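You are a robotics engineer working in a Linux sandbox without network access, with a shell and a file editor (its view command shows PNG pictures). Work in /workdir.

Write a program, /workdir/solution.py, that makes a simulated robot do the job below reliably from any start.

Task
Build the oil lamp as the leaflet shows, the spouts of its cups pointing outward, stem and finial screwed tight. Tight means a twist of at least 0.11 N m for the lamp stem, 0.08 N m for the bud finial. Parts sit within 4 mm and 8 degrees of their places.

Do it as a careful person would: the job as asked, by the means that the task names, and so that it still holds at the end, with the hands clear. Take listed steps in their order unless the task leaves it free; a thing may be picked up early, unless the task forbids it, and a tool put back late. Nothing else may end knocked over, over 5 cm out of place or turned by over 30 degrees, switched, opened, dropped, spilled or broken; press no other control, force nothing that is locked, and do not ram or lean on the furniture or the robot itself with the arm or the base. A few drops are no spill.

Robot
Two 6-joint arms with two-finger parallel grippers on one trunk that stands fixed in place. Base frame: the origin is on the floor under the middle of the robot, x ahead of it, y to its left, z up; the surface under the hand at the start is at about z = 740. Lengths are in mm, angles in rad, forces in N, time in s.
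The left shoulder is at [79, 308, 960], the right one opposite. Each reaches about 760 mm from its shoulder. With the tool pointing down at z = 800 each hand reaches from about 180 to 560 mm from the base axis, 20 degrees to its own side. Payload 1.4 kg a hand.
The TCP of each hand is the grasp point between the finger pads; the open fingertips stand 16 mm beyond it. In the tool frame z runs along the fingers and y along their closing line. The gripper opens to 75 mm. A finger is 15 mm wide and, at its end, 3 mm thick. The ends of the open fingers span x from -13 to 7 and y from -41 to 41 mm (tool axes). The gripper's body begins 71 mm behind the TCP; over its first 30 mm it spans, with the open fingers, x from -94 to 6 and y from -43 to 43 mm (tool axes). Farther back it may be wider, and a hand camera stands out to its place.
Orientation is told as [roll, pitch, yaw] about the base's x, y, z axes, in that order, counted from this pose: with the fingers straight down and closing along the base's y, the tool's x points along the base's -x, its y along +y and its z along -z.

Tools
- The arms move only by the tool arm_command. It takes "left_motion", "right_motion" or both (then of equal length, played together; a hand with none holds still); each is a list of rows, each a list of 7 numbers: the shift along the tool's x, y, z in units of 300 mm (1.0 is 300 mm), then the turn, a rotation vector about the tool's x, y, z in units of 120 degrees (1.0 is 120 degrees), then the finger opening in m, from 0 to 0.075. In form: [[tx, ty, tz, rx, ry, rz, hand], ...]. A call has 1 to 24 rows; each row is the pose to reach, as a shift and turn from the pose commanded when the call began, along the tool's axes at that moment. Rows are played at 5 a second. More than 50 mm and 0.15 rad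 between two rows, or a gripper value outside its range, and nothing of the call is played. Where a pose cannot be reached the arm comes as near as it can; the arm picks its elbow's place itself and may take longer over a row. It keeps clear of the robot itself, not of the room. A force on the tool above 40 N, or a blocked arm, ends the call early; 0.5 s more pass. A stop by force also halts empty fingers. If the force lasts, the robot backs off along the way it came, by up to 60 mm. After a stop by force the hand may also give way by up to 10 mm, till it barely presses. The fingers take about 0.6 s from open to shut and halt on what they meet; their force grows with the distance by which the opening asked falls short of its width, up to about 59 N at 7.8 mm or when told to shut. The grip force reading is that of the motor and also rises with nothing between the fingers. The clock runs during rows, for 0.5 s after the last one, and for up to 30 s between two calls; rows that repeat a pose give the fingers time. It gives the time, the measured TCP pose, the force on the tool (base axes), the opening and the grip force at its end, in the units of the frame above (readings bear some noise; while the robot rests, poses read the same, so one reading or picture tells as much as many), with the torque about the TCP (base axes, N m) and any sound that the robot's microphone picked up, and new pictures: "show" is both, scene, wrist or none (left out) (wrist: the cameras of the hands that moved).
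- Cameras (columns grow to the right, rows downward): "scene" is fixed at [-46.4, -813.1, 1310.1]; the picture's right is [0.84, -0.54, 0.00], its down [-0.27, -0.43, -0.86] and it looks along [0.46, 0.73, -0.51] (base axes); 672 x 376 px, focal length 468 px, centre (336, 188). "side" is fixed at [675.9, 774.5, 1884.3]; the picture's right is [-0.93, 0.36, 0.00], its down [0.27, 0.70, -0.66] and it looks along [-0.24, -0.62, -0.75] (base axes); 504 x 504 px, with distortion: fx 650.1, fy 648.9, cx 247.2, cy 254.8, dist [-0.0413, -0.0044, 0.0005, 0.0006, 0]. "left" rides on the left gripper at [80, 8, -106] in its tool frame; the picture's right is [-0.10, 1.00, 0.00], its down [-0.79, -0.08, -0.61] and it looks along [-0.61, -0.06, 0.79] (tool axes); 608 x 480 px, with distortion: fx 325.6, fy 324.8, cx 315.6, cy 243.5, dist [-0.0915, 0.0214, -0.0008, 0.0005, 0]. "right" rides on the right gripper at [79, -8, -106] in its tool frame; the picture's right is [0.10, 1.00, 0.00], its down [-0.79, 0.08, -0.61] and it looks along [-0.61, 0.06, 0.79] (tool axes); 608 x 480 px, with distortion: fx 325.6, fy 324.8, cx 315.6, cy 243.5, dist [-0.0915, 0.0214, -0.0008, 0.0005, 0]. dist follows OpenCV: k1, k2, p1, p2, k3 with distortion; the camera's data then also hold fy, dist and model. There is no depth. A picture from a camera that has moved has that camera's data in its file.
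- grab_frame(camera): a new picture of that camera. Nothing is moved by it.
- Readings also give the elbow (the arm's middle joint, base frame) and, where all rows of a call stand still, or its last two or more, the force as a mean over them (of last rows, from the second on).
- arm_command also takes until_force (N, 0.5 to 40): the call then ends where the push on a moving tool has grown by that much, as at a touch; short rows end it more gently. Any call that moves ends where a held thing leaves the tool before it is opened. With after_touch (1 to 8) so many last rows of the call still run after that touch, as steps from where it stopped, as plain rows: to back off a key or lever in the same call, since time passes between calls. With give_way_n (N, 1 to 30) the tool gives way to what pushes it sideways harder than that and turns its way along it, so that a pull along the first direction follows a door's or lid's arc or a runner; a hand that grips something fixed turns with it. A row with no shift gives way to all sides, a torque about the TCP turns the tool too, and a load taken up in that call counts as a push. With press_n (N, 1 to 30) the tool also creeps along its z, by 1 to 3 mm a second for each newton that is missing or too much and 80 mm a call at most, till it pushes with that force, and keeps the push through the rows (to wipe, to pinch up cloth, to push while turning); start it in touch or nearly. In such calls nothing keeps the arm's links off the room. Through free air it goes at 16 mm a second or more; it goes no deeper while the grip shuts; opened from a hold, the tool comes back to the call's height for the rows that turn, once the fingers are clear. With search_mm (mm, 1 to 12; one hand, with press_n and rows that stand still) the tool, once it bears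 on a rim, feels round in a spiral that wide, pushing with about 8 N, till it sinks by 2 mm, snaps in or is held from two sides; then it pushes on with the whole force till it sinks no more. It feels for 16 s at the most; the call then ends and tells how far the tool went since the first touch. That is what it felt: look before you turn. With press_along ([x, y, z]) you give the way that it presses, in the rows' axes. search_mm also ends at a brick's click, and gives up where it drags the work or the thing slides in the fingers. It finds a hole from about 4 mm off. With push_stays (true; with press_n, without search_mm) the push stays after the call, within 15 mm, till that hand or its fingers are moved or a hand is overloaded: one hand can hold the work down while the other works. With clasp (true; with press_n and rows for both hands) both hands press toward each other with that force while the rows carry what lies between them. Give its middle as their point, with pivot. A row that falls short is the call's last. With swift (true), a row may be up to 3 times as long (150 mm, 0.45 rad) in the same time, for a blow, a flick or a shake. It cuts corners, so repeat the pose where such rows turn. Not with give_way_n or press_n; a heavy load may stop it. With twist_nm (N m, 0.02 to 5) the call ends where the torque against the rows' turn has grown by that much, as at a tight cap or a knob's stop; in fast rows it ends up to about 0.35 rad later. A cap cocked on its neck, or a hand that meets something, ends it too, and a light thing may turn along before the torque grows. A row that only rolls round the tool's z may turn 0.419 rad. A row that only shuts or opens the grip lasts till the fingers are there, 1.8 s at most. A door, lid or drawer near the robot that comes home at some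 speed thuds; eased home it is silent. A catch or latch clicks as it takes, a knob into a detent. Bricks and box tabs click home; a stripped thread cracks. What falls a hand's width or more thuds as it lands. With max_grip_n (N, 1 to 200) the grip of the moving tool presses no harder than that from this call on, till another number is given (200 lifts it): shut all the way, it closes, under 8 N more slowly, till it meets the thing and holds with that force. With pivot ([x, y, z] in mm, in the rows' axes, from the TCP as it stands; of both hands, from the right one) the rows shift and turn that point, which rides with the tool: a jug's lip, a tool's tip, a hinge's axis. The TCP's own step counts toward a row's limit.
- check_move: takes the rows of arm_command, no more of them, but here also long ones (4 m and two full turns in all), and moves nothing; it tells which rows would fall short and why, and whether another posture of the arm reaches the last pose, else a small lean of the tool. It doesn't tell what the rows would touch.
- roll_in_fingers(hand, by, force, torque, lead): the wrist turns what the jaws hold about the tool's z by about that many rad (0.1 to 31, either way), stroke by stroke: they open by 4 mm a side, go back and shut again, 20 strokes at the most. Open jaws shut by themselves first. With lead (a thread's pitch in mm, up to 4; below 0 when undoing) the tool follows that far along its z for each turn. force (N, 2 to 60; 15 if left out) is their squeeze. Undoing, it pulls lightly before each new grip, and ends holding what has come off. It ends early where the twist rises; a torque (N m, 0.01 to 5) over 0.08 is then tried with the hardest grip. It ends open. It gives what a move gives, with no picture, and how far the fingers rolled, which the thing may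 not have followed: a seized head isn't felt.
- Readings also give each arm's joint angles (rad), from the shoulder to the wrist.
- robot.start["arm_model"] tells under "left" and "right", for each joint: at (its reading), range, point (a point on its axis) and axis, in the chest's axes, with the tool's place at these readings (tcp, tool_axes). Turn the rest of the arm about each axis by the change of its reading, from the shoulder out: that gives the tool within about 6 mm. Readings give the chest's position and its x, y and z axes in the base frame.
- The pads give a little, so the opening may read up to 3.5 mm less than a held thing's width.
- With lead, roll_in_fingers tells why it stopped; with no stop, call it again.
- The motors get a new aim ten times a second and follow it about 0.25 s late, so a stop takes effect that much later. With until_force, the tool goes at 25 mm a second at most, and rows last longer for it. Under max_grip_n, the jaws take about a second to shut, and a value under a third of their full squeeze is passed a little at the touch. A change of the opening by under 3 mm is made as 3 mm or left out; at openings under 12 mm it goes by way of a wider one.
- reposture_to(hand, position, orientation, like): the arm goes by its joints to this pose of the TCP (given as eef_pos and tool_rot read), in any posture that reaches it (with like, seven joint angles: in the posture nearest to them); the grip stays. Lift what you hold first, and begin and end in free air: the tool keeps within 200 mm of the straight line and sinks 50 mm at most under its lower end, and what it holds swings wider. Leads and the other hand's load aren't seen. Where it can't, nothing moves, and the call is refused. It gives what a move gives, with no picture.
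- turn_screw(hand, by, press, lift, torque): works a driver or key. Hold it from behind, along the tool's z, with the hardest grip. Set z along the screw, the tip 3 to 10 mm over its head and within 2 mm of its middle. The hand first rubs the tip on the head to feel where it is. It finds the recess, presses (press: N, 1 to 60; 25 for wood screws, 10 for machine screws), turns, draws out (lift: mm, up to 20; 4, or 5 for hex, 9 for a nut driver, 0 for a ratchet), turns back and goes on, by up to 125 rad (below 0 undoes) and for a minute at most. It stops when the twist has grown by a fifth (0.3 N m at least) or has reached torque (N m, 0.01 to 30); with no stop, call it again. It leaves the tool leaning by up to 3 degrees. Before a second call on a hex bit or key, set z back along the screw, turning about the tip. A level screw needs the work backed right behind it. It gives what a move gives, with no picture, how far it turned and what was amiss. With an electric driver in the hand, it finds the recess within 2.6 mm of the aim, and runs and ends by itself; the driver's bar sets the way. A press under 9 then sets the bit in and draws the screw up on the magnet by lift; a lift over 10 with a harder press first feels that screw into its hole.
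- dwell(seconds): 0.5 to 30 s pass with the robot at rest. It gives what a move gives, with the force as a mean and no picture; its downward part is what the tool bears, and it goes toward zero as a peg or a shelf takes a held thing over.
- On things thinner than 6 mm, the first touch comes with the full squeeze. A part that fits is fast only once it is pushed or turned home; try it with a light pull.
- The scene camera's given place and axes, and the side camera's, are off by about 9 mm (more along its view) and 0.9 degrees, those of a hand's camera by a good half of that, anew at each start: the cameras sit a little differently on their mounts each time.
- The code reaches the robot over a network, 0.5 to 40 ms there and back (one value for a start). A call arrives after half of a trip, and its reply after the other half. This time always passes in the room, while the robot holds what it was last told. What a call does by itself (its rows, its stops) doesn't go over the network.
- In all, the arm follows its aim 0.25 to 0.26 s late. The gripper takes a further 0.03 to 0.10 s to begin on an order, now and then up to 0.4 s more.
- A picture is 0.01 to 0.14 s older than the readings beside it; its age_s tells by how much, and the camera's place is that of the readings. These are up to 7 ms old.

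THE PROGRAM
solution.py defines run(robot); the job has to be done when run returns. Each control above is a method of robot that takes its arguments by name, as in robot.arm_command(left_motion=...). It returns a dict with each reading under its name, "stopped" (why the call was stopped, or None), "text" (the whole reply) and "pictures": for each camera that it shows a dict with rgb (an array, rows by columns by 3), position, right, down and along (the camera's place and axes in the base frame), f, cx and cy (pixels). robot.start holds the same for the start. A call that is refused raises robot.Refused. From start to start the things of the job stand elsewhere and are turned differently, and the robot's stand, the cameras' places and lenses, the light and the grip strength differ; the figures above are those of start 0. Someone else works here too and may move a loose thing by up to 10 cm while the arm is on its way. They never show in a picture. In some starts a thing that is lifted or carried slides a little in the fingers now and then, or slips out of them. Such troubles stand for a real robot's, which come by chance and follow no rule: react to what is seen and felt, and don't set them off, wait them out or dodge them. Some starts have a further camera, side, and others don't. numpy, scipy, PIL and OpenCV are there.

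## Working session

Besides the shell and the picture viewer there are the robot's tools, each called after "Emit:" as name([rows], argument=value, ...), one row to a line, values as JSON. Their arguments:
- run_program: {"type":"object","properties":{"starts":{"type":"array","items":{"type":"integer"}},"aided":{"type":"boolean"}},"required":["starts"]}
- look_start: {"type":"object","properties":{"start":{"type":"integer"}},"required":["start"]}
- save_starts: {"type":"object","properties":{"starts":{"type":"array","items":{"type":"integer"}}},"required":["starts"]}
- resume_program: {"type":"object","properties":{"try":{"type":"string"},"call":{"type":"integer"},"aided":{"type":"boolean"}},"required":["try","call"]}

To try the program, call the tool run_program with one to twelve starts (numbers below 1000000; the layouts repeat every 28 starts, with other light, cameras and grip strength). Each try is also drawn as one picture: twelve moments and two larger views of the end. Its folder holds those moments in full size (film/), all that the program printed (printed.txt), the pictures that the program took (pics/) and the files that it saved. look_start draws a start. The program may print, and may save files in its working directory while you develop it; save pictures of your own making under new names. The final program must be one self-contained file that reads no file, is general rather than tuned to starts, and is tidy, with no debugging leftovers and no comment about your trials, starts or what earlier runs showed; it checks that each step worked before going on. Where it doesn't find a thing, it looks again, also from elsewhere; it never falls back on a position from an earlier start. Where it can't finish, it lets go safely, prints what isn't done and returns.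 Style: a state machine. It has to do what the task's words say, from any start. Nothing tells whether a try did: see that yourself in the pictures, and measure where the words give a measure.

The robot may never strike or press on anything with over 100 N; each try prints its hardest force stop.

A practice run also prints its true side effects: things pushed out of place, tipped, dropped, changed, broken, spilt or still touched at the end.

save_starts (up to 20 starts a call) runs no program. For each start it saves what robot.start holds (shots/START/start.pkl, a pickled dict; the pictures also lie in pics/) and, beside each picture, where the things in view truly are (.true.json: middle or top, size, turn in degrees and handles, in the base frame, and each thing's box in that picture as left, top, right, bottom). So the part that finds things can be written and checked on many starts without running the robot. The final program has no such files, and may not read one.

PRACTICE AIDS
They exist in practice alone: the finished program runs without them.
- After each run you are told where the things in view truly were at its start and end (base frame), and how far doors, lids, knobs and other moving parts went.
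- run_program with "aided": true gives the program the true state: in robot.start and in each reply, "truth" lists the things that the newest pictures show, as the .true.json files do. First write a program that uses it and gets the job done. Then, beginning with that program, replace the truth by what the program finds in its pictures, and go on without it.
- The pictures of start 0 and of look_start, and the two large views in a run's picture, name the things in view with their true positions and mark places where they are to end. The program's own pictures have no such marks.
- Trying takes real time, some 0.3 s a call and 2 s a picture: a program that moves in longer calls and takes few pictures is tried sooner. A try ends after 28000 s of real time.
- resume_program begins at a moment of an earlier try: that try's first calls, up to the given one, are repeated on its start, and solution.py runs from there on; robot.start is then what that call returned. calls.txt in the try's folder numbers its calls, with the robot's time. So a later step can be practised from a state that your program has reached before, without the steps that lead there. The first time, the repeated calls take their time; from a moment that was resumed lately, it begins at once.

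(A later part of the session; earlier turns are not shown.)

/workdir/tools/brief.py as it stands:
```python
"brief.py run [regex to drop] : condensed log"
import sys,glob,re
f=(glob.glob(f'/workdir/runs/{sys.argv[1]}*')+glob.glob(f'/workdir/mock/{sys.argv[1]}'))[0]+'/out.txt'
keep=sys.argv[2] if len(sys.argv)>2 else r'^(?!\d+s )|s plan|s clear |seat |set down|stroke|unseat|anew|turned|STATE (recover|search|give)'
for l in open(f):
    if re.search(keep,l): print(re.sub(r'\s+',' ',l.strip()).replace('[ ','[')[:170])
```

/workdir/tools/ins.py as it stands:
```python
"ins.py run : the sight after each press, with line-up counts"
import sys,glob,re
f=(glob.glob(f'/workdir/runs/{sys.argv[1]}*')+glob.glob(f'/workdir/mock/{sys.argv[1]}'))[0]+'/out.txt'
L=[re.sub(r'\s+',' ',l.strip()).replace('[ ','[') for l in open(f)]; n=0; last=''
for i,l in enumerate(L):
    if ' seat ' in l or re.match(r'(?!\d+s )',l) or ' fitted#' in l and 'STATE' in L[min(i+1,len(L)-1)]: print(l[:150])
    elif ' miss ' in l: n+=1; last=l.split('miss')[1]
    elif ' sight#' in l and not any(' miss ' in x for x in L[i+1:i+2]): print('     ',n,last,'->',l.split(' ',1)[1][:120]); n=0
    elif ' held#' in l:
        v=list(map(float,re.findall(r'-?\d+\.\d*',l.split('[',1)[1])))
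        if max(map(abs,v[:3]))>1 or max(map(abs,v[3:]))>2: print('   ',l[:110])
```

```bash
cd /workdir; python tools/ins.py 035_start5 | cut -c1-140; python tools/brief.py 035_start5 'site|turned|clear |set down|screwed|route|^(?!\d+s )'
```

```text
    22s held#44 0.51 0.51 117 [-3.4 -0.08 2.73][1.03 -0.38 -0.25]
22s seat arm left 0 0.38 0.00 19.57
      4  [-0.12 0.07] -0.19 7.78 -> sight#51 0.62 0.57 [0.76 0.12 -0.73][-0.28 -0.01 0.23] [5.6, -6.3, 1.1]
23s fitted#53 arm 0 0.59 135 [0.07 0.11 -0.12][-0.09 1.45 -0.1 ]
    23s held#56 0.54 0.54 119 [-3.91 -0.25 3.74][-1.14 -0.76 0.49]
23s seat arm left 4 0.27 0.00 19.17
      2  [1.14 -1.35] -0.51 -0.33 -> sight#61 0.66 0.50 [-0.27 -0.51 14.25][0.7 -0.62 -0.01] [3.3, -3.7, 3.0]
      2  [0.19 -0.08] 0.23 3.60 -> sight#64 0.66 0.57 [-0.39 -0.21 14.87][0.1 0.1 -0.09] [3.3, -2.5, 7.5]
      2  [0.27 -0.26] 0.09 7.40 -> sight#67 0.63 0.54 [0.01 0.2 -0.6 ][-0.08 -0.17 -0.21] [5.5, -5.2, 1.4]
25s fitted#69 arm 4 0.68 154 [0.08 0.1 -0.15][-0.12 1.47 -0.14]
    27s held#74 0.53 0.55 117 [-1.72 -0.11 0.69][0.61 -0.13 -0.32]
27s seat arm left 3 0.12 0.00 24.84
      2  [-0.1 -0.18] 0.33 10.49 -> sight#79 0.58 0.62 [-0.05 -0.35 1.7 ][0.38 0.48 -0.31] [0.0, 0.1, 1.6]
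28s fitted#81 arm 3 0.67 139 [-0.07 -0.06 -0.63][-0.06 1.05 -0.17]
    31s held#86 0.57 0.57 117 [-3. -0.13 3.09][-0.71 -0.55 0.05]
31s seat arm left 2 0.10 0.00 24.09
      3  [-0.12 0.02] 0.24 7.64 -> sight#92 0.48 0.57 [1.29 -0.05 -1.37][-0.02 -0.7 -0.05] [2.5, -2.7, 1.5]
33s fitted#94 arm 2 0.63 138 [0.02 -0.45 -0.3 ][-0.16 1.67 0.44]
36s seat arm left 1 0.46 0.00 24.46
      2  [-0.21 0.01] 0.02 7.67 -> sight#104 0.53 0.64 [-0.81 -0.2 14.84][0.01 -0.65 -0. ] [0.9, -1.1, 9.7]
      3  [0.36 0.18] 0.24 9.24 -> sight#108 0.49 0.68 [-0.27 -0.06 -0.47][-0.43 -0.52 0.15] [5.7, -4.6, -0.5]
38s fitted#110 arm 1 0.72 133 [-0.05 0.16 -0.6 ][-0.05 1.17 -0.1 ]
39s seat collar left 0 0.66 135.00 15.47
      2  [-0.34 -0.17] 0.00 5.26 -> sight#118 0.60 0.71 [-0.01 -0.64 -2.04][0.07 0.59 134.78] [5.9, -3.2, 0.7]
40s fitted#120 collar 0 0.71 191 [-0.05 -0.33 -1.02][-0.08 1.15 -0.01]
    50s held#131 0.50 0.51 156 [-1.17 -0.08 0.59][0.11 0.38 0.14]
50s seat stem right 0 0.38 105.00 47.99
      1  [2.61 -2.38] 0.00 0.99 -> sight#135 0.62 0.63 [-2.36 -0.2 10.81][0.56 -0.22 105.29] [-1.1, 0.8, 3.9]
    51s held#138 0.62 0.60 157 [0.08 2.38 -0.3 ][0.21 0.03 -0.14]
      4  [1.74 -1.03] 0.00 2.53 -> sight#141 0.60 0.56 [0.12 0.17 5.2 ][0.25 -0.45 105.22] [-0.8, 2.7, 4.6]
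52s fitted#143 stem 0 0.59 154 [-0.03 0.15 4.67][0.43 0.04 -0.03]
    74s held#163 0.43 0.44 226 [-3.69 0.07 0.32][0.04 0.09 0.19]
74s seat cup right 0 0.05 0.00 11.99
      4  [0.23 0.43] 0.05 7.63 -> sight#176 0.56 0.47 [-0.39 0.06 9.81][-0.02 -0.35 -0.05] [-0.8, 1.0, 11.0]
      2  [0.08 0. ] 0.20 8.67 -> sight#182 0.55 0.43 [0.11 -0.19 0.7 ][-0.09 -0.19 -0.24] [0.9, 0.0, 4.7]
76s fitted#184 cup 0 0.48 188 [0.24 0.02 1.17][-0.19 1. 0.23]
77s seat cup right 4 0.26 0.00 1.96
      2  [-0.32 0.24] 0.72 -0.10 -> sight#196 0.54 0.53 [-0.12 0.11 0.55][0.41 0.07 0.16] [3.8, 4.4, 2.2]
79s fitted#198 cup 4 0.66 181 [-0.22 -0.19 0.18][0.39 1.38 0.1 ]
80s seat cup right 1 0.23 0.00 11.68
      3  [0.02 0.11] 0.09 8.99 -> sight#212 0.51 0.51 [1.06 0.06 1.59][-0.44 -0.98 -0.58] [2.5, 0.5, 7.5]
81s fitted#214 cup 1 0.69 188 [0.21 -0.06 1.29][-0.22 1.19 -0.13]
86s seat cup right 2 0.40 0.00 11.77
    87s held#221 0.47 0.50 218 [2.45 0.03 4.08][0.44 -4.97 0.71]
      4  [-0.3 0.12] 0.31 7.52 -> sight#233 0.51 0.52 [0.22 0.9 12.1 ][1.04 0.38 -0.55] [3.6, 2.4, 5.3]
    88s held#235 0.55 0.55 211 [0.86 1.96 -1.9 ][0.01 -0.72 -0.1 ]
      2  [-0.25 0.15] -0.33 4.01 -> sight#240 0.50 0.55 [1.37 -0.02 1.43][-0.2 0.66 -0.08] [-0.5, -0.2, 4.1]
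88s fitted#242 cup 2 0.56 185 [0.48 0.37 1.25][-0.32 1.88 0.42]
pick: the cup is not where it was
93s fitted#253 cup 2 0.64 186 [0.47 -0.16 0.48][0.1 2.09 -0.28]
    97s held#259 0.62 0.62 203 [-1.28 0.18 0.63][-0.31 0.59 -0.31]
97s seat cup right 3 0.23 0.00 24.73
      2  [2.88 2.18] 0.17 0.88 -> sight#268 0.42 0.54 [-0.08 -0.18 0.39][0.07 -0.18 0.47] [-0.7, 1.1, 1.5]
99s fitted#270 cup 3 0.50 177 [-0.09 -0.11 0.43][0.32 0.85 0.16]
102s seat dish right 0 0.00 30.00 39.11
      4  [1.53 0.87] 0.00 0.64 -> sight#281 0.46 0.35 [-0.93 -1.71 -1.43][0.3 0.04 30.08] [-0.7, 0.7, 6.1]
104s fitted#283 dish 0 0.45 239 [-0.28 -0.11 -0.73][0.43 -0.68 0.07]
    105s held#287 0.45 0.45 54 [-2.59 -0.48 -2.62][0.94 7.87 1.1 ]
105s seat finial right 0 0.67 165.00 39.65
      4  [-0.29 0.72] 0.00 10.94 -> sight#294 0.64 0.28 [-4.28 2.38 18.56][5.91 -2.64 165.68] [-2.0, 2.9, 7.9]
      4  [-2.65 3.5 ] 0.00 9.33 -> sight#299 0.68 0.30 [-3.62 2.15 17.9 ][3.31 -1.61 165.31] [-0.6, 2.1, 6.9]
    107s held#300 0.32 0.32 71 [1.15 2.41 -2.22][-0.15 -4.1 1.82]
mount: stopped in row 7 (right hand): the held thing left the tool; the commanded pose is now the measured one
the finial has fallen
111s fitted#315 dish 0 0.45 207 [-0.18 -0.27 -0.94][0.52 -0.73 0.07]
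    114s held#322 0.59 0.60 108 [-1.36 0.05 0.96][0.04 1.08 -3.75]
    117s held#328 0.62 0.62 112 [-1.51 0.23 0.7 ][0.14 0.41 -0.85]
117s seat finial right 0 0.01 -135.00 48.98
      5  [0.75 0.35] 0.00 3.59 -> sight#335 0.45 0.60 [-0.28 0.44 5.47][0.19 0. -134.89] [4.6, 1.7, 1.3]
118s fitted#337 finial 0 0.44 97 [-0.4 -0.08 5.28][-0.04 -0.46 -0.22]
tighten: out of reach
166s fitted#394 finial 0 0.51 83 [-0.58 0.08 -1.28][0.11 0.21 -0.04]
tighten: out of reach
174s fitted#415 finial 0 0.54 81 [-0.41 -0.02 -1.22][0.1 -0.13 0.23]
tighten: out of reach
182s fitted#434 finial 0 0.56 83 [-0.15 -0.22 -1.49][0.12 -0.3 -0.14]
tighten: out of reach
187s fitted#451 finial 0 0.54 81 [-0.27 -0.24 -1.49][0.16 -0.19 -0.03]
tighten: out of reach
194s fitted#468 finial 0 0.56 82 [-0.41 -0.11 -1.27][-0.08 -0.59 -0.02]
tighten: the lamp is not where it was
recover: no place to look from
recover: no place to look from
recover: no place to look from
recover: no place to look from
Not done: finial not tight
REAL 1289.468862771988
VERDICT [240. 25.] arm r63z784t43 r59z810t41 r38z735t45 r64z778t43 r41z739t44; collar r0z786t43; cup r81z736y2t44 r92z809y1t43 r80z730y-1t45
21s site [522.86 -109.38 749. ] [423.7 -58.63 749. ] 7.61 3.20
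22s turned 0.00 [-116.96 59.86 -0. ] -1.36 [-101.33 49. 1.33]
26s turned 78.00 [0.58 1.62 -0. ] 67.73 [12.76 8.68 2.64]
31s turned 114.00 [-13.71 -4.88 -0. ] 102.73 [-10.19 -7.5 0.44]
35s turned 60.00 [-3.74 1.61 -0. ] 47.56 [-1.93 2.81 0.38]
45s set down stem right [428.12 -403.57 762.58] 92.70 1.63 1.56 65
52s route 12 3 2
56s screwed 2.57 [0.83 -0.66 0.14][0.63 0.63 0.01] [0.3, -0.17, 0.04] [3.8, 2.4, 0.9] {}
58s screwed 1.93 [-0.43 -0.63 0.02][0.1 0.08 0.04] [0.16, -0.08, 0.05] [4.8, 2.7, 0.9] {}
60s screwed 1.49 [0.36 0.68 -0.24][0.03 -0.03 -0.08] [0.39, -0.3, 0.03] [3.8, 1.5, 1.1] {}
63s screwed 0.91 [-0.4 -0.02 0.01][-0.04 0.05 -0. ] [0.14, -0.14, 0.06] [4.2, 2.0, 1.4] {}
66s screwed 0.24 [0.15 0.13 0.06][-0.04 -0.06 0.03] [-0.07, 0.22, 0.06] [6.6, 4.1, 1.6] {}
68s screwed -0.38 [0.04 -0.44 -0.15][0.03 -0.02 -0.04] [0.26, -0.2, 0.07] [5.0, 2.2, 1.7] {}
71s screwed -0.80 [0.28 0.49 0.33][-0.02 0.03 -5.07] [0.08, -0.07, 0.53] [4.4, 2.3, 1.4] {}
74s screwed -0.94 [2.55 -1.22 0.38][0.02 -0.16 -17.14] [0.09, -0.13, 0.61] [5.2, 3.5, 0.7] {}
84s turned -42.00 [0.01 2.13 -0. ] -36.77 [-1.22 3.54 0.06]
pick: the cup is not where it was
100s route 12 4 21
mount: stopped in row 7 (right hand): the held thing left the tool; the commanded pose is now the measured one
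the finial has fallen
116s set down finial right [487. -441.06 760. ] 90.00 1.69 1.50 85
121s screwed 4.99 [-3.13 1.56 -0.92][0.3 0.81 -0.15] [0.05, 0.0, 0.05] [-4.1, -5.7, -0.4] {}
123s screwed 4.76 [0.64 -0.39 0.2 ][0.05 0.09 0.05] [-0.01, 0.02, 0.08] [-4.9, -4.2, 0.5] {}
125s screwed 4.41 [-0.16 0.28 -0.19][0.03 -0.01 -0.02] [-0.05, 0.16, 0.05] [-4.0, -5.5, 0.6] {}
127s screwed 4.12 [-0.7 0.27 -0.11][-0.04 0.06 -0.11] [-0.12, 0.13, 0.04] [-3.9, -4.2, 0.1] {}
129s screwed 3.74 [0.4 -0.24 0.14][-0. -0.02 0.03] [-0.31, 0.35, 0.07] [-3.4, -2.8, 0.6] {}
131s screwed 3.42 [0.57 -0.08 0.05][0.01 0.01 0.07] [0.0, 0.08, 0.05] [-2.0, -3.2, 0.4] {}
133s screwed 3.05 [0.06 -0.15 -0.09][0. -0.03 0. ] [-0.03, 0.24, 0.06] [-4.3, -4.9, -0.4] {}
135s screwed 2.69 [-0.06 0.19 0.24][-0.02 0.05 -0. ] [-0.24, 0.35, 0.03] [-3.4, -4.2, 0.2] {}
137s screwed 2.38 [-0.88 0.37 0.05][-0.01 0.02 -0.12] [-0.09, 0.03, 0.08] [-5.1, -4.6, 0.3] {}
139s screwed 2.03 [0.81 -0.61 0.01][-0.04 -0.04 0.07] [-0.22, 0.41, 0.07] [-3.6, -2.8, 1.1] {}
141s screwed 1.59 [-0.78 0.58 -0.02][-0. 0. -0.04] [-0.07, 0.23, 0.07] [-3.3, -3.9, 0.6] {}
143s screwed 1.27 [0.69 -0.81 -0.01][-0.01 -0.03 0.03] [-0.15, 0.32, 0.1] [-2.6, -4.7, -0.7] {}
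145s screwed 0.91 [0.13 -0.05 -0.02][-0.01 0.03 0.01] [-0.22, 0.35, 0.08] [-3.9, -5.0, -0.3] {}
148s screwed 0.65 [-0.01 0.2 -0.15][-0. -0.03 -0. ] [-0.15, 0.41, 0.12] [-3.6, -3.1, 0.9] {}
150s screwed 0.38 [0.09 0.05 0.07][0.01 -0.02 -0.02] [-0.19, 0.31, 0.04] [-4.0, -4.9, 0.9] {}
153s screwed -0.10 [0.17 0.1 0.1 ][-0.01 0.02 0.02] [-0.08, 0.33, 0.05] [-3.5, -4.9, -0.5] {}
155s screwed -0.21 [-0.18 -0.02 -0.15][0.02 -0.05 -0.04] [-0.06, 0.23, 0.05] [-4.0, -4.7, -1.0] {}
157s screwed -0.57 [-0.4 0.13 0.08][-0. -0.01 -0.07] [-0.25, 0.37, 0.09] [-2.9, -3.4, -0.2] {}
159s screwed -0.88 [1.05 -0.78 0.42][-0.05 0.04 -4.47] [0.15, -0.07, 0.61] [-5.1, -4.8, 0.3] {}
161s screwed -0.77 [5.59 -3.58 -0.38][-0.04 -0.24 4.44] [-0.07, 0.03, 0.6] [-4.3, -4.6, -0.5] {}
163s screwed -0.98 [0.14 -1.14 -0.48][0.03 -0.42 11.2 ] [-0.01, 0.02, 0.61] [-4.4, -5.4, 1.1] {}
tighten: out of reach
169s screwed -1.36 [4.01 -5.73 0.93][0.29 0.94 -9.64] [0.04, 0.17, 0.51] [-2.2, -4.3, 0.4] {}
170s screwed -1.20 [6.99 -5.11 0.52][-0.02 0.05 -3.43] [-0.11, 0.09, 0.57] [-4.0, -3.7, 0.7] {}
172s screwed -1.33 [5.04 -4.27 -0.52][0.01 -0.04 10.39] [-0.03, 0.02, 0.59] [-3.8, -4.6, -0.1] {}
tighten: out of reach
176s screwed -1.39 [6.94 -3.93 -0.95][0.39 0.5 3.39] [0.28, -0.11, 0.62] [-4.7, -5.7, 0.3] {}
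178s screwed -1.38 [6.51 -6.2 -0.37][-0.01 -0.1 -29.6 ] [0.11, 0.05, 0.58] [-3.2, -5.3, -0.3] {}
tighten: out of reach
184s screwed -1.68 [12.37 3.32 -0.48][-0.16 1.04 -10.45] [0.05, 0.02, 0.59] [-4.3, -4.5, 0.9] {}
tighten: out of reach
190s screwed -1.36 [7.5 1.43 0.05][-0.13 1.16 19.79] [0.1, 0.0, 0.6] [-4.1, -5.3, -0.6] {}
tighten: out of reach
tighten: the lamp is not where it was
recover: no place to look from
recover: no place to look from
recover: no place to look from
recover: no place to look from
Not done: finial not tight
REAL 1289.468862771988
VERDICT [240. 25.] arm r63z784t43 r59z810t41 r38z735t45 r64z778t43 r41z739t44; collar r0z786t43; cup r81z736y2t44 r92z809y1t43 r80z730y-1t45 r395z13y175t180 r96z800y-1t43
```

```bash
cd /workdir; wc -l src/*
```

```text
   101 src/10_geometry.py
    14 src/15_dev.py
   113 src/20_mesh.py
    62 src/25_parts.py
   109 src/27_kinds.py
   230 src/30_vision.py
   278 src/40_hand.py
   168 src/50_bench.py
   368 src/55_looking.py
   190 src/60_handling.py
   220 src/70_fitting.py
   264 src/80_states.py
  2117 total
```

```bash
cd /workdir; cat src/70_fitting*
```

```text
# ---------------------------------------------------------------------------------------------
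# Fitting a held part to the lamp
# ---------------------------------------------------------------------------------------------

AIMS = np.r_[np.zeros((3, 3)), 1.3 * toward(np.array([0, 180, 90, 270]) * DEG)]
FAINT = 0.27
STROKE = 170 * DEG


class Fitting(Handling):
    """Lines a held part up with its seat by sight and lowers it; turns the lamp and its screws."""

    def see_fitted(self, view, part, others=()):
        """Measures a part on the lamp; gives the fit, and its pose in the frame of its seat."""
        kind, bench = part.kind, self.bench
        seat = bench.seat_pose(kind, part.seat)
        modes = freedom([0.6, 0.6, 1.2], [0.015, 0.025, 0.03])
        found = fit(view, kind.shape, seat @ shift(0, 0, min(apply(inv(seat), bench.pose_of(part)[:3, 3])[2], kind.thread)), modes, [*bench.lamp_shapes(part), *others], 2)
        note("fitted", view, [(kind.shape, found.pose)], kind.name, part.seat, found.score, found.count, step_of(inv(seat) @ found.pose))  #DEV
        if found.score > FAINT:
            part.pose = inv(bench.lamp.pose) @ found.pose
        return found, inv(seat) @ found.pose

    def see_seat(self, view, seat, doubt=2.0):
        hand = view.hand
        self.see_lamp(view, doubt)
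        arm = self.bench.bearer(hand.part.kind, seat)
        if arm:
            self.see_fitted(view, arm, [(CUP, view.tool @ hand.held)])

    def sight(self, hand, seat):
        """Looks at lamp and held part, and gives the part's pose in the seat's frame."""
        view, kind = hand.look(), hand.part.kind
        self.see_seat(view, seat)
        modes = freedom([0.6, 0.3, 0.6], [0.01, 0.02, 0.015], inv(hand.held) @ shift(0, 0, 8))
        found = fit(view, kind.shape, view.tool @ hand.held, modes, self.bench.lamp_shapes())
        pose = found.pose
        if found.score < 0.75 * hand.match:
            self.see_held(view)
            pose = view.tool @ hand.held
        local = inv(self.bench.seat_pose(kind, seat)) @ pose
        note("sight", view, [(kind.shape, pose)] + self.bench.lamp_shapes(), self.lamp_score, found.score, step_of(local), hand.reading("contact_force"))  #DEV
        return local

    def over(self, hand, seat, height, roll=0.0):
        """Tool pose that has the held part so high over its seat."""
        return self.bench.seat_pose(hand.part.kind, seat) @ shift(0, 0, height) @ spin(roll) @ inv(hand.held)

    def best_seat(self, hand):
        """The free seat to which the held part is brought most easily: (cost, seat, roll)."""
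        kind, obstacles = hand.part.kind, self.bench.obstacles()
        rolls, choices = ROLLS if kind.round else np.zeros(1), []
        for seat in self.bench.free_seats(kind):
            tools = self.over(hand, seat, 0, rolls)
            costs = effort(hand, tools, hand.width + PLAY, obstacles, HEADROOM - 8)
            costs += 0.2 * hand.joints_for(tools)[0][:, 5] ** 2
            choices.append((costs.min(), seat, rolls[costs.argmin()]))
        return min(choices)

    def line_up(self, hand, seat, aim):
        """Turns the wrist joints till a turn of the shoulder alone would lead the tip to a point of the seat's mouth.

        Gives the shoulder's turn that takes the tip 3 mm into the mouth.
        """
        kind = hand.part.kind
        hand.play(hand.joints[None], 0)
        for _ in range(4):
            local = self.sight(hand, seat)
            tool, joints, place = hand.tool, hand.joints, self.bench.seat_pose(kind, seat)
            tip, mouth = apply(place @ local, kind.tip), apply(place, kind.tip + aim + kind.depth * Z)
            slides, turns = np.split(hand.kinematics.jacobian(joints + hand.deviation(joints)), 2)
            turns = tool[:3, :3] @ turns
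            slides = tool[:3, :3] @ slides + np.cross(turns.T, tip - tool[:3, 3]).T
            twist = 0 if kind.round else -heading(local[:3, 0])
            wrist = np.linalg.solve(np.r_[slides, turns[2:]][:, [1, 3, 4, 5]], np.r_[mouth - tip, twist])[1:]
            note("  miss", None, [], (slides[:, 3:5] @ wrist[:2])[:2], twist / DEG, tip[2] - mouth[2])  #DEV
            if tip[2] < mouth[2] + 1 or norm((slides[:, 3:5] @ wrist[:2])[:2]) < 0.5 and abs(twist) < 1 * DEG:
                break
            hand.creep(np.r_[0, 0, 0, wrist])
        return -max(tip[2] - mouth[2] + 3, 1) / slides[2, 1]

    def lower(self, hand, seat, aim):
        """Brings the hovering part down onto its seat's mouth."""
        drop = self.line_up(hand, seat, aim)
        aims = np.tile(hand.aim, (4, 1))
        aims[:, 1] = hand.joints[1] + np.sign(drop) * np.linspace(0.015, 0.02 + abs(drop), 4)
        hand.play(aims)

    def push(self, hand, seat, roll):
        """Pushes the held part toward its seat as long as it sinks, and gives its pose in the seat's frame."""
        kind = hand.part.kind
        for beyond in (4, 10, 18):
            hand.line(self.over(hand, seat, kind.thread - beyond, roll), 3, touching=True)
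            self.check_grip(hand)
            local = self.sight(hand, seat)
            if not kind.home < kind.tip_offset(local)[2] < kind.depth - 3.5:
                break
        return local

    def insert(self, hand, seat, roll):
        """Slides the held part home. Where it lands on the rim, that tells how far from the camera it truly is."""
        kind, drift = hand.part.kind, np.zeros(3)
        self.travel(hand, self.over(hand, seat, kind.depth + 24, roll), hold=2)
        view = hand.look()
        self.see_held(view)
        self.see_seat(view, seat, 5)
        for aim in AIMS:
            hand.line(self.over(hand, seat, kind.depth + 8, roll), 5)
            self.lower(hand, seat, aim - drift)
            local = self.push(hand, seat, roll)
            landing = kind.tip_offset(local)
            if landing[2] < kind.home:
                return hand.line(self.over(hand, seat, min(landing[2], kind.thread), roll), 3, touching=True)
            pose = self.bench.seat_pose(kind, seat) @ local
            if abs(landing[2] - kind.depth) < 4.5:
                ray = unit(apply(pose, kind.tip) - (hand.tool @ hand.mount())[:3, 3])
                pose = shift(ray * np.clip(0.8 * (kind.depth - landing[2]) / min(ray[2], -0.3), -3, 3)) @ pose
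                drift = np.clip(drift + 0.5 * (landing - aim), -2, 2) * [1, 1, 0]
            hand.held = inv(hand.tool) @ pose
            hand.line(shift(0, 0, kind.depth + 14 - landing[2]) @ hand.tool, 4, touching=True)
        raise Interrupted(f"the {kind.name} does not go into its seat")

    def leave(self, hand, part):
        """Lets go of a seated part and looks that it has stayed."""
        self.let_go(hand)
        view = hand.look()
        self.see_lamp(view, 4)
        found, local = self.see_fitted(view, part)
        if found.score < FAINT or norm(local[:3, 3]) > 2.5 + part.kind.thread or lean_of(local) > 6 * DEG:
            self.unseat(view, part)

    def unseat(self, view, part):
        """Takes a part that is off its seat for a loose one again."""
        pose = self.bench.pose_of(part)
        self.bench.fitted.remove(part)
        found = self.judge(view, part.kind, pose @ shift(0, 0, 4), self.bench.lamp_shapes(), 4, 0.15)
        note("unseated", view, [(part.kind.shape, found.pose)], found.merit, step_of(inv(pose) @ found.pose))  #DEV
        if found.merit > SEEN:
            self.enlist(found)
        raise Interrupted(f"the {part.kind.name} does not sit in its place")

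    # Moving the lamp, and screwing

    def lamp_moves(self, angle, offset=np.zeros(3)):
        """Small displacements that add up to a turn about the lamp's axis and a shift."""
        parts = np.linspace(0, 1, int(max(abs(angle) / 0.1, norm(offset) / 12)) + 2)[:, None]
        return shift(parts * offset) @ turn(parts * angle * Z, self.bench.lamp.pose[:3, 3])

    def best_stroke(self, handles, moves):
        """The grasp on one of these parts that follows the moves best, and which part of them it can follow."""
        bench, choices = self.bench, []
        for part in handles:
            tools = moves[:, None, None] @ bench.pose_of(part) @ part.kind.grasps
            obstacles, openings = bench.obstacles(part), part.kind.widths[:, None] + PLAY
            for hand in self.hands:
                reach = np.cumprod(hand.strain(tools) < 0.4, 0)[1:].mean(0)
                costs = effort(hand, tools[0], openings, obstacles) + (lean_of(tools[0] @ DOWN) / (25 * DEG)) ** 2
                costs += np.where(reach > 0, 3 / np.maximum(reach, 0.01), np.inf) + 0.3 * (hand in self.away)
                best = np.unravel_index(costs.argmin(), costs.shape)
                choices.append((Grasp(costs[best], hand, part, part.kind.grasps[best], part.kind.widths[best[0]]), reach[best]))
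        grasp, reach = min(choices, key=lambda choice: choice[0].cost)
        note("stroke", None, [], grasp.part.kind.name, grasp.hand.name, grasp.cost, lean_of(self.tool_for(grasp) @ DOWN) / DEG, reach)  #DEV
        if not np.isfinite(grasp.cost):
            raise Interrupted(f"no hand can turn the {grasp.part.kind.name}")
        self.see_lamp(self.approach(grasp), 5)
        self.close_on(grasp)
        return grasp, reach

    def sweep(self, hand, tools):
        joints, room = hand.joints_for(tools[1:])
        if room.min() < -0.005:
            raise OutOfReach("out of reach")
        hand.follow(joints)

    def move_lamp(self, angle):
        """Turns the lamp on its foot and draws it toward its site. By the stem it turns clockwise only."""
        bench = self.bench
        handles = (bench.fitted_of(STEMS) or bench.fitted_of(ARMS)).values()
        offset = (bench.site - bench.lamp.pose[:3, 3]) * [1, 1, 0]
        offset = unit(offset) * (min(norm(offset), 15) if handles else norm(offset) + 20)
        angle += np.sign(angle) * 6 * DEG
        grasp, reach = self.best_stroke(handles or [bench.lamp], self.lamp_moves(angle, offset))
        hand, before, tool = grasp.hand, bench.lamp.pose, grasp.hand.tool
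        try:
            self.sweep(hand, self.lamp_moves(reach * angle, reach * offset) @ self.tool_for(grasp))
            note("swept", None, [], hand.reading("moment"), hand.reading("contact_force"))  #DEV
            hand.relax()
        finally:
            bench.lamp.pose = standing(place_of(hand.tool @ inv(tool) @ before))
        self.let_go(hand)
        self.see_lamp(hand.look(), 5, (0, -12, 12))
        note("turned", None, [], reach * angle / DEG, reach * offset, heading((inv(before) @ bench.lamp.pose)[:3, 0]) / DEG, bench.lamp.pose[:3, 3] - before[:3, 3])  #DEV

    def screw(self, part):
        """Turns a seated part clockwise, stroke by stroke, till the whole lamp turns along on the felt."""
        grasp, reach = self.best_stroke([part], self.lamp_moves(-STROKE))
        hand, bench = grasp.hand, self.bench
        start = shift(-bench.pose_of(part)[:3, 3]) @ self.tool_for(grasp)

        def stroke(height):
            return self.lamp_moves(-reach * STROKE) @ shift(bench.pose_of(part)[:3, 3] + height * Z) @ start

        for _ in range(int((part.kind.thread + 4) * 2 * np.pi / (reach * STROKE))):
            before = bench.lamp.pose
            self.sweep(hand, stroke(-2))
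            moment, force = hand.reading("moment"), hand.reading("contact_force")  #DEV
            extra = {k: v for k, v in hand.reply.items() if not k.startswith(("left", "right", "chest")) and k not in ("text", "pictures", "truth", "stopped", "time")}  #DEV
            hand.relax()
            hand.grip(grasp.width + 2 * PLAY)
            view = hand.look()
            self.see_lamp(view, 5, range(-36, 36, 12))
            height = self.see_fitted(view, part)[1][2, 3]
            note("screwed", None, [], height, step_of(inv(before) @ bench.lamp.pose), moment, force, extra)  #DEV
            if abs(wrap(heading((inv(before) @ bench.lamp.pose)[:3, 0]), SLOTS[1])) > 10 * DEG:
                return self.let_go(hand)
            self.sweep(hand, stroke(1)[::-1])
            self.shut(grasp)
        raise Interrupted(f"the {part.kind.name} does not get tight")
```

```bash
cd /workdir; cat src/80_states*
```

```text
# ---------------------------------------------------------------------------------------------
# The job
# ---------------------------------------------------------------------------------------------

EASY = 3.0
PATIENCE = 24


class Builder(Fitting):
    """The state machine. Each state is a method that does its step, checks it, and gives the next state."""

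    def __init__(self, robot):
        super().__init__(robot)
        self.troubles = (Interrupted, robot.Refused)
        self.grasp = self.fitting = self.angle = self.lost_at = None
        self.direct = self.cleared = False
        self.best_progress = self.attempts = self.refits = 0

    def run(self):
        state = self.survey
        while state:
            note("STATE", None, [], state.__name__)  #DEV
            try:
                state = state()
            except self.troubles as trouble:
                print(f"{state.__name__}: {trouble}")
                self.attempts += 2
                state = self.recover
            if state and self.attempts > PATIENCE:
                state = self.give_up

    @property
    def holder(self):
        return next((hand for hand in self.hands if hand.part), None)

    def slack_screw(self):
        return next((part for part in self.bench.fitted if part.kind.thread and not part.tight), None)

    def next_kind(self):
        return next((kind for kind in LEAFLET_ORDER if self.bench.free_seats(kind)), None)

    def loose_of(self, kind):
        return [part for part in self.bench.loose if part.kind is kind]

    def all_picks(self, parts, bench):
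        return np.array([self.pick_efforts(part, bench.obstacles(part)) for part in parts])

    def choose_site(self):
        """Chooses where to build: where the lamp stands, unless a place nearby is much easier to reach."""
        bench = self.bench
        here = standing(place_of(bench.lamp.pose))[:3, 3]
        spots = apply(bench.board, np.mgrid[-90:91:10, -300:61:10, :1].reshape(3, -1).T)
        spots = np.r_[[here], spots[norm(spots - (bench.board @ RACK_SEATS[0])[:3, 3]) > 150]]
        near, far = np.sort([norm((spots - hand.shoulder)[:, :2]) for hand in self.hands], 0)
        racker = min(self.hands, key=lambda hand: norm((bench.board @ RACK[1])[:3, 3] - hand.shoulder))
        costs = (np.maximum(norm((spots - racker.shoulder)[:, :2]) - 390, 0) / 100) ** 2 + (np.maximum(near - 400, 0) / 100) ** 2
        costs += (np.clip(far - 430, 0, 150) / 150) ** 2 + (np.maximum(330 - spots[:, 0], 0) / 30) ** 2
        costs += norm(spots - here) / 350 + 1.0 * (norm(spots - here) > 0)
        costs += sum(0.4 * (norm((spots - part.middle)[:, :2]) < 135) for part in bench.loose if part.kind is not ARMS)
        bench.site = spots[costs.argmin() if not bench.fitted else 0]
        note("site", None, [], here, bench.site, costs[0], costs.min())  #DEV

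    # States

    def survey(self):
        """Finds the base, calibrates both arms on it, and maps the bench."""
        first = self.find_lamp()
        self.places = self.places or [place_of(self.bench.lamp.pose)]
        for hand in sorted(self.hands, key=lambda hand: hand is not first):
            self.calibrate_hand(hand, 7)
        self.map_furniture()
        self.explore()
        self.choose_site()
        return self.choose

    def search(self):
        """Looks for the parts whose places are not known."""
        self.explore(self.lost_at)
        self.lost_at = None
        lacking = [kind.name for kind in LEAFLET_ORDER if self.missing(kind) > 0]
        if lacking:
            print("not found:", ", ".join(lacking))
            self.attempts += 6
        return self.choose

    def choose(self):
        """Decides what the leaflet asks for next, and how to go about it."""
        progress = len(self.bench.fitted) + sum(part.tight for part in self.bench.fitted)
        self.attempts = 0 if progress > self.best_progress else self.attempts + 1
        self.best_progress = max(progress, self.best_progress)
        kind = self.next_kind()
        if self.slack_screw():
            return self.tighten
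        if not kind:
            return self.inspect
        if not self.loose_of(kind) or self.lost_at is not None:
            return self.search
        return self.plan if self.cleared else self.clear

    def clear(self):
        """Picks out a part that could hardly be taken from under the lamp's arms later."""
        bench = self.bench
        for part in sorted(bench.loose, key=lambda part: norm(part.middle - bench.site)):
            if part.kind is not ARMS and norm(part.middle - bench.site) < 240:
                now, later = (self.pick_efforts(part, bench.obstacles(part, later=later)) for later in (False, True))
                if later.min() > now.min() + 1:
                    self.fitting = self.fitting_efforts(part.kind, bench).min(-1).clip(max=20)
                    onward = self.roadmap(part, self.fitting)[2].clip(max=40)
                    self.grasp, self.direct = self.best_grasp([part], (now + onward[..., None])[None]), False
                    note("clear", None, [], part.kind.name, part.middle, now.min(), later.min(), self.grasp.cost)  #DEV
                    self.attempts -= 1
                    return self.pick
        self.cleared, self.angle = True, 0
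        return self.turn if norm(bench.site - bench.lamp.pose[:3, 3]) > 30 else self.choose

    def plan(self):
        """Picks a part and a grasp, and weighs turning the lamp or laying the part elsewhere first."""
        kind, bench = self.next_kind(), self.bench
        parts = self.loose_of(kind)
        picks, fitting = self.all_picks(parts, bench), self.fitting_efforts(kind, bench)
        self.grasp, self.direct, self.angle = self.best_grasp(parts, picks + fitting), True, 0
        cost, best_fitting = self.grasp.cost, fitting
        blocked = not np.isfinite(picks.min())
        if kind.count > 1 or blocked:
            for angle in sorted(np.arange(-18, 0 if bench.fitted_of(STEMS) else 19) * 18 * DEG, key=abs):
                bother = 0.8 + 0.3 * abs(angle)
                if angle and cost > bother + kind.hold_costs.min() + 0.3 and (abs(angle) <= np.pi or bench.fitted_of(STEMS)):
                    turned = bench.turned(angle)
                    fitted = self.fitting_efforts(kind, turned)
                    best_fitting = np.minimum(best_fitting, fitted + bother)
                    then = ((self.all_picks(parts, turned) if blocked else picks) + fitted).min() + bother
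                    if then < cost:
                        cost, self.angle = then, angle
        self.fitting = best_fitting.min(-1)
        if cost > DETOUR + self.fitting.min() + 0.5:
            onward = self.roadmap(parts[picks.min((1, 2, 3)).argmin()], self.fitting)[2]
            detour = self.best_grasp(parts, picks + onward[..., None])
            if detour.cost < cost:
                cost, self.grasp, self.direct, self.angle = detour.cost, detour, False, 0
        note("plan", None, [], kind.name, self.grasp.part.middle, self.grasp.hand.name, self.direct, self.angle / DEG, cost, picks.min(), fitting.min())  #DEV
        if not np.isfinite(cost):
            self.lost_at = parts[0].middle
            bench.loose.remove(parts[0])
            raise Interrupted(f"no hand can take the {kind.name} as it lies")
        return self.turn if self.angle else self.pick

    def turn(self):
        self.move_lamp(self.angle)
        return self.choose

    def pick(self):
        """Looks at the part from close by, and takes it if it lies as planned."""
        grasp = self.grasp
        self.lost_at, planned = grasp.part.middle, self.tool_for(grasp)
        part = self.examine(self.approach(grasp), grasp.part)
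        self.lost_at, change = None, step_of(inv(planned) @ part.pose @ grasp.pose)
        if part.kind is not grasp.part.kind or norm(change[:3]) > 16 or norm(change[3:]) > 12 * DEG:
            return self.choose
        grasp = grasp._replace(part=part)
        self.close_on(grasp)
        self.lift(grasp)
        self.refits = 0
        return self.mount if self.direct else self.lay_down

    def lay_down(self):
        self.direct = False
        self.set_down(self.holder, self.fitting)
        return self.choose

    def mount(self):
        """Puts the held part in its seat."""
        hand = self.holder
        part = hand.part
        cost, seat, roll = self.best_seat(hand)
        note("seat", None, [], part.kind.name, hand.name, seat, cost, roll / DEG, lean_of(self.over(hand, seat, 0, roll) @ DOWN) / DEG)  #DEV
        self.refits += 1
        if not np.isfinite(cost) or self.refits > 2:
            return self.lay_down
        self.insert(hand, seat, roll)
        part.seat = seat
        part.pose = inv(self.bench.lamp.pose) @ self.bench.seat_pose(part.kind, seat) @ shift(0, 0, part.kind.thread)
        self.bench.fitted.append(part)
        self.leave(hand, part)
        return self.choose

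    def tighten(self):
        part = self.slack_screw()
        self.screw(part)
        part.tight = True
        return self.choose

    def inspect(self):
        """Looks the finished lamp over, and takes the hands away."""
        self.check_lamp(min(self.hands, key=lambda hand: hand in self.away))
        for hand in self.hands:
            self.park(hand)
        print("The lamp is built.")

    def recover(self):
        """Gets the working hand clear, and looks again at the lamp."""
        hand = self.holder or min(self.hands, key=lambda hand: hand in self.away)
        self.withdraw(hand)
        if self.bench.site is None:
            return self.survey
        self.check_lamp(hand)
        if hand.part:
            return self.mount if self.direct else self.lay_down
        return self.choose

    def give_up(self):
        """Puts down what is held, takes the hands away and tells what is not done."""
        for hand in sorted(self.hands, key=lambda hand: not hand.part):
            with contextlib.suppress(*self.troubles):
                self.withdraw(hand)
                if hand.part:
                    self.set_down(hand, self.fitting)
            with contextlib.suppress(*self.troubles):
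                self.park(hand)
        undone = [f"{len(self.bench.free_seats(kind))} x {kind.name} not fitted"
                  for kind in LEAFLET_ORDER if self.bench.free_seats(kind)]
        undone += [f"{part.kind.name} not tight" for part in [self.slack_screw()] if part]
        print("Not done:", "; ".join(undone) or "the last look at the lamp")
        self.attempts = 0

    # Recovery

    def withdraw(self, hand):
        """Backs a hand off from whatever it was doing, and notices if it has lost its part."""
        if hand.part and hand.grip(0) < 0.5 * hand.width:
            print(f"the {hand.part.kind.name} has fallen")
            self.lost_at, hand.part = hand.tool[:3, 3], None
        with contextlib.suppress(Interrupted):
            if hand.part:
                hand.sync()
                hand.line(shift(0, 0, hand.part.kind.depth + 10) @ hand.tool, 6, touching=True)
            elif self.bench.obstacles().clearance(hand.tool, hand_balls(hand)) < 15:
                self.let_go(hand)

    def check_lamp(self, hand):
        """Finds the lamp anew, and makes sure from two sides that the parts on it are in their seats."""
        bench, views = self.bench, []
        for yaws in ((-45, -25, 0), (45, 25)):
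            tools = self.outlooks(hand, apply(bench.lamp.pose, 90 * Z), (220, 260, 300, 350), yaws, (0, 12, 24, 36), 930)
            if len(tools):
                distance = norm((tools @ hand.mount())[:, :3, 3] - bench.lamp.middle)
                views.append(self.look_from(hand, tools[np.argmin(hand.strain(tools) + distance / 200)]))
                try:
                    self.see_lamp(views[-1], 6, (0, -12, 12))
                except Interrupted:
                    self.find_lamp(hand)
                    self.choose_site()
                    self.cleared, views = False, []
        last = bench.fitted[-1].kind if bench.fitted else None
        for part in [part for part in bench.fitted if part.kind in (last, CUPS) and not part.tight]:
            fits = [self.see_fitted(view, part)[0] for view in views]
            if max((found.score for found in fits if found.count > 40), default=1) < FAINT:
                self.lost_at = bench.pose_of(part)[:3, 3]
                self.unseat(views[-1], part)


def run(robot):
    Builder(robot).run()
```

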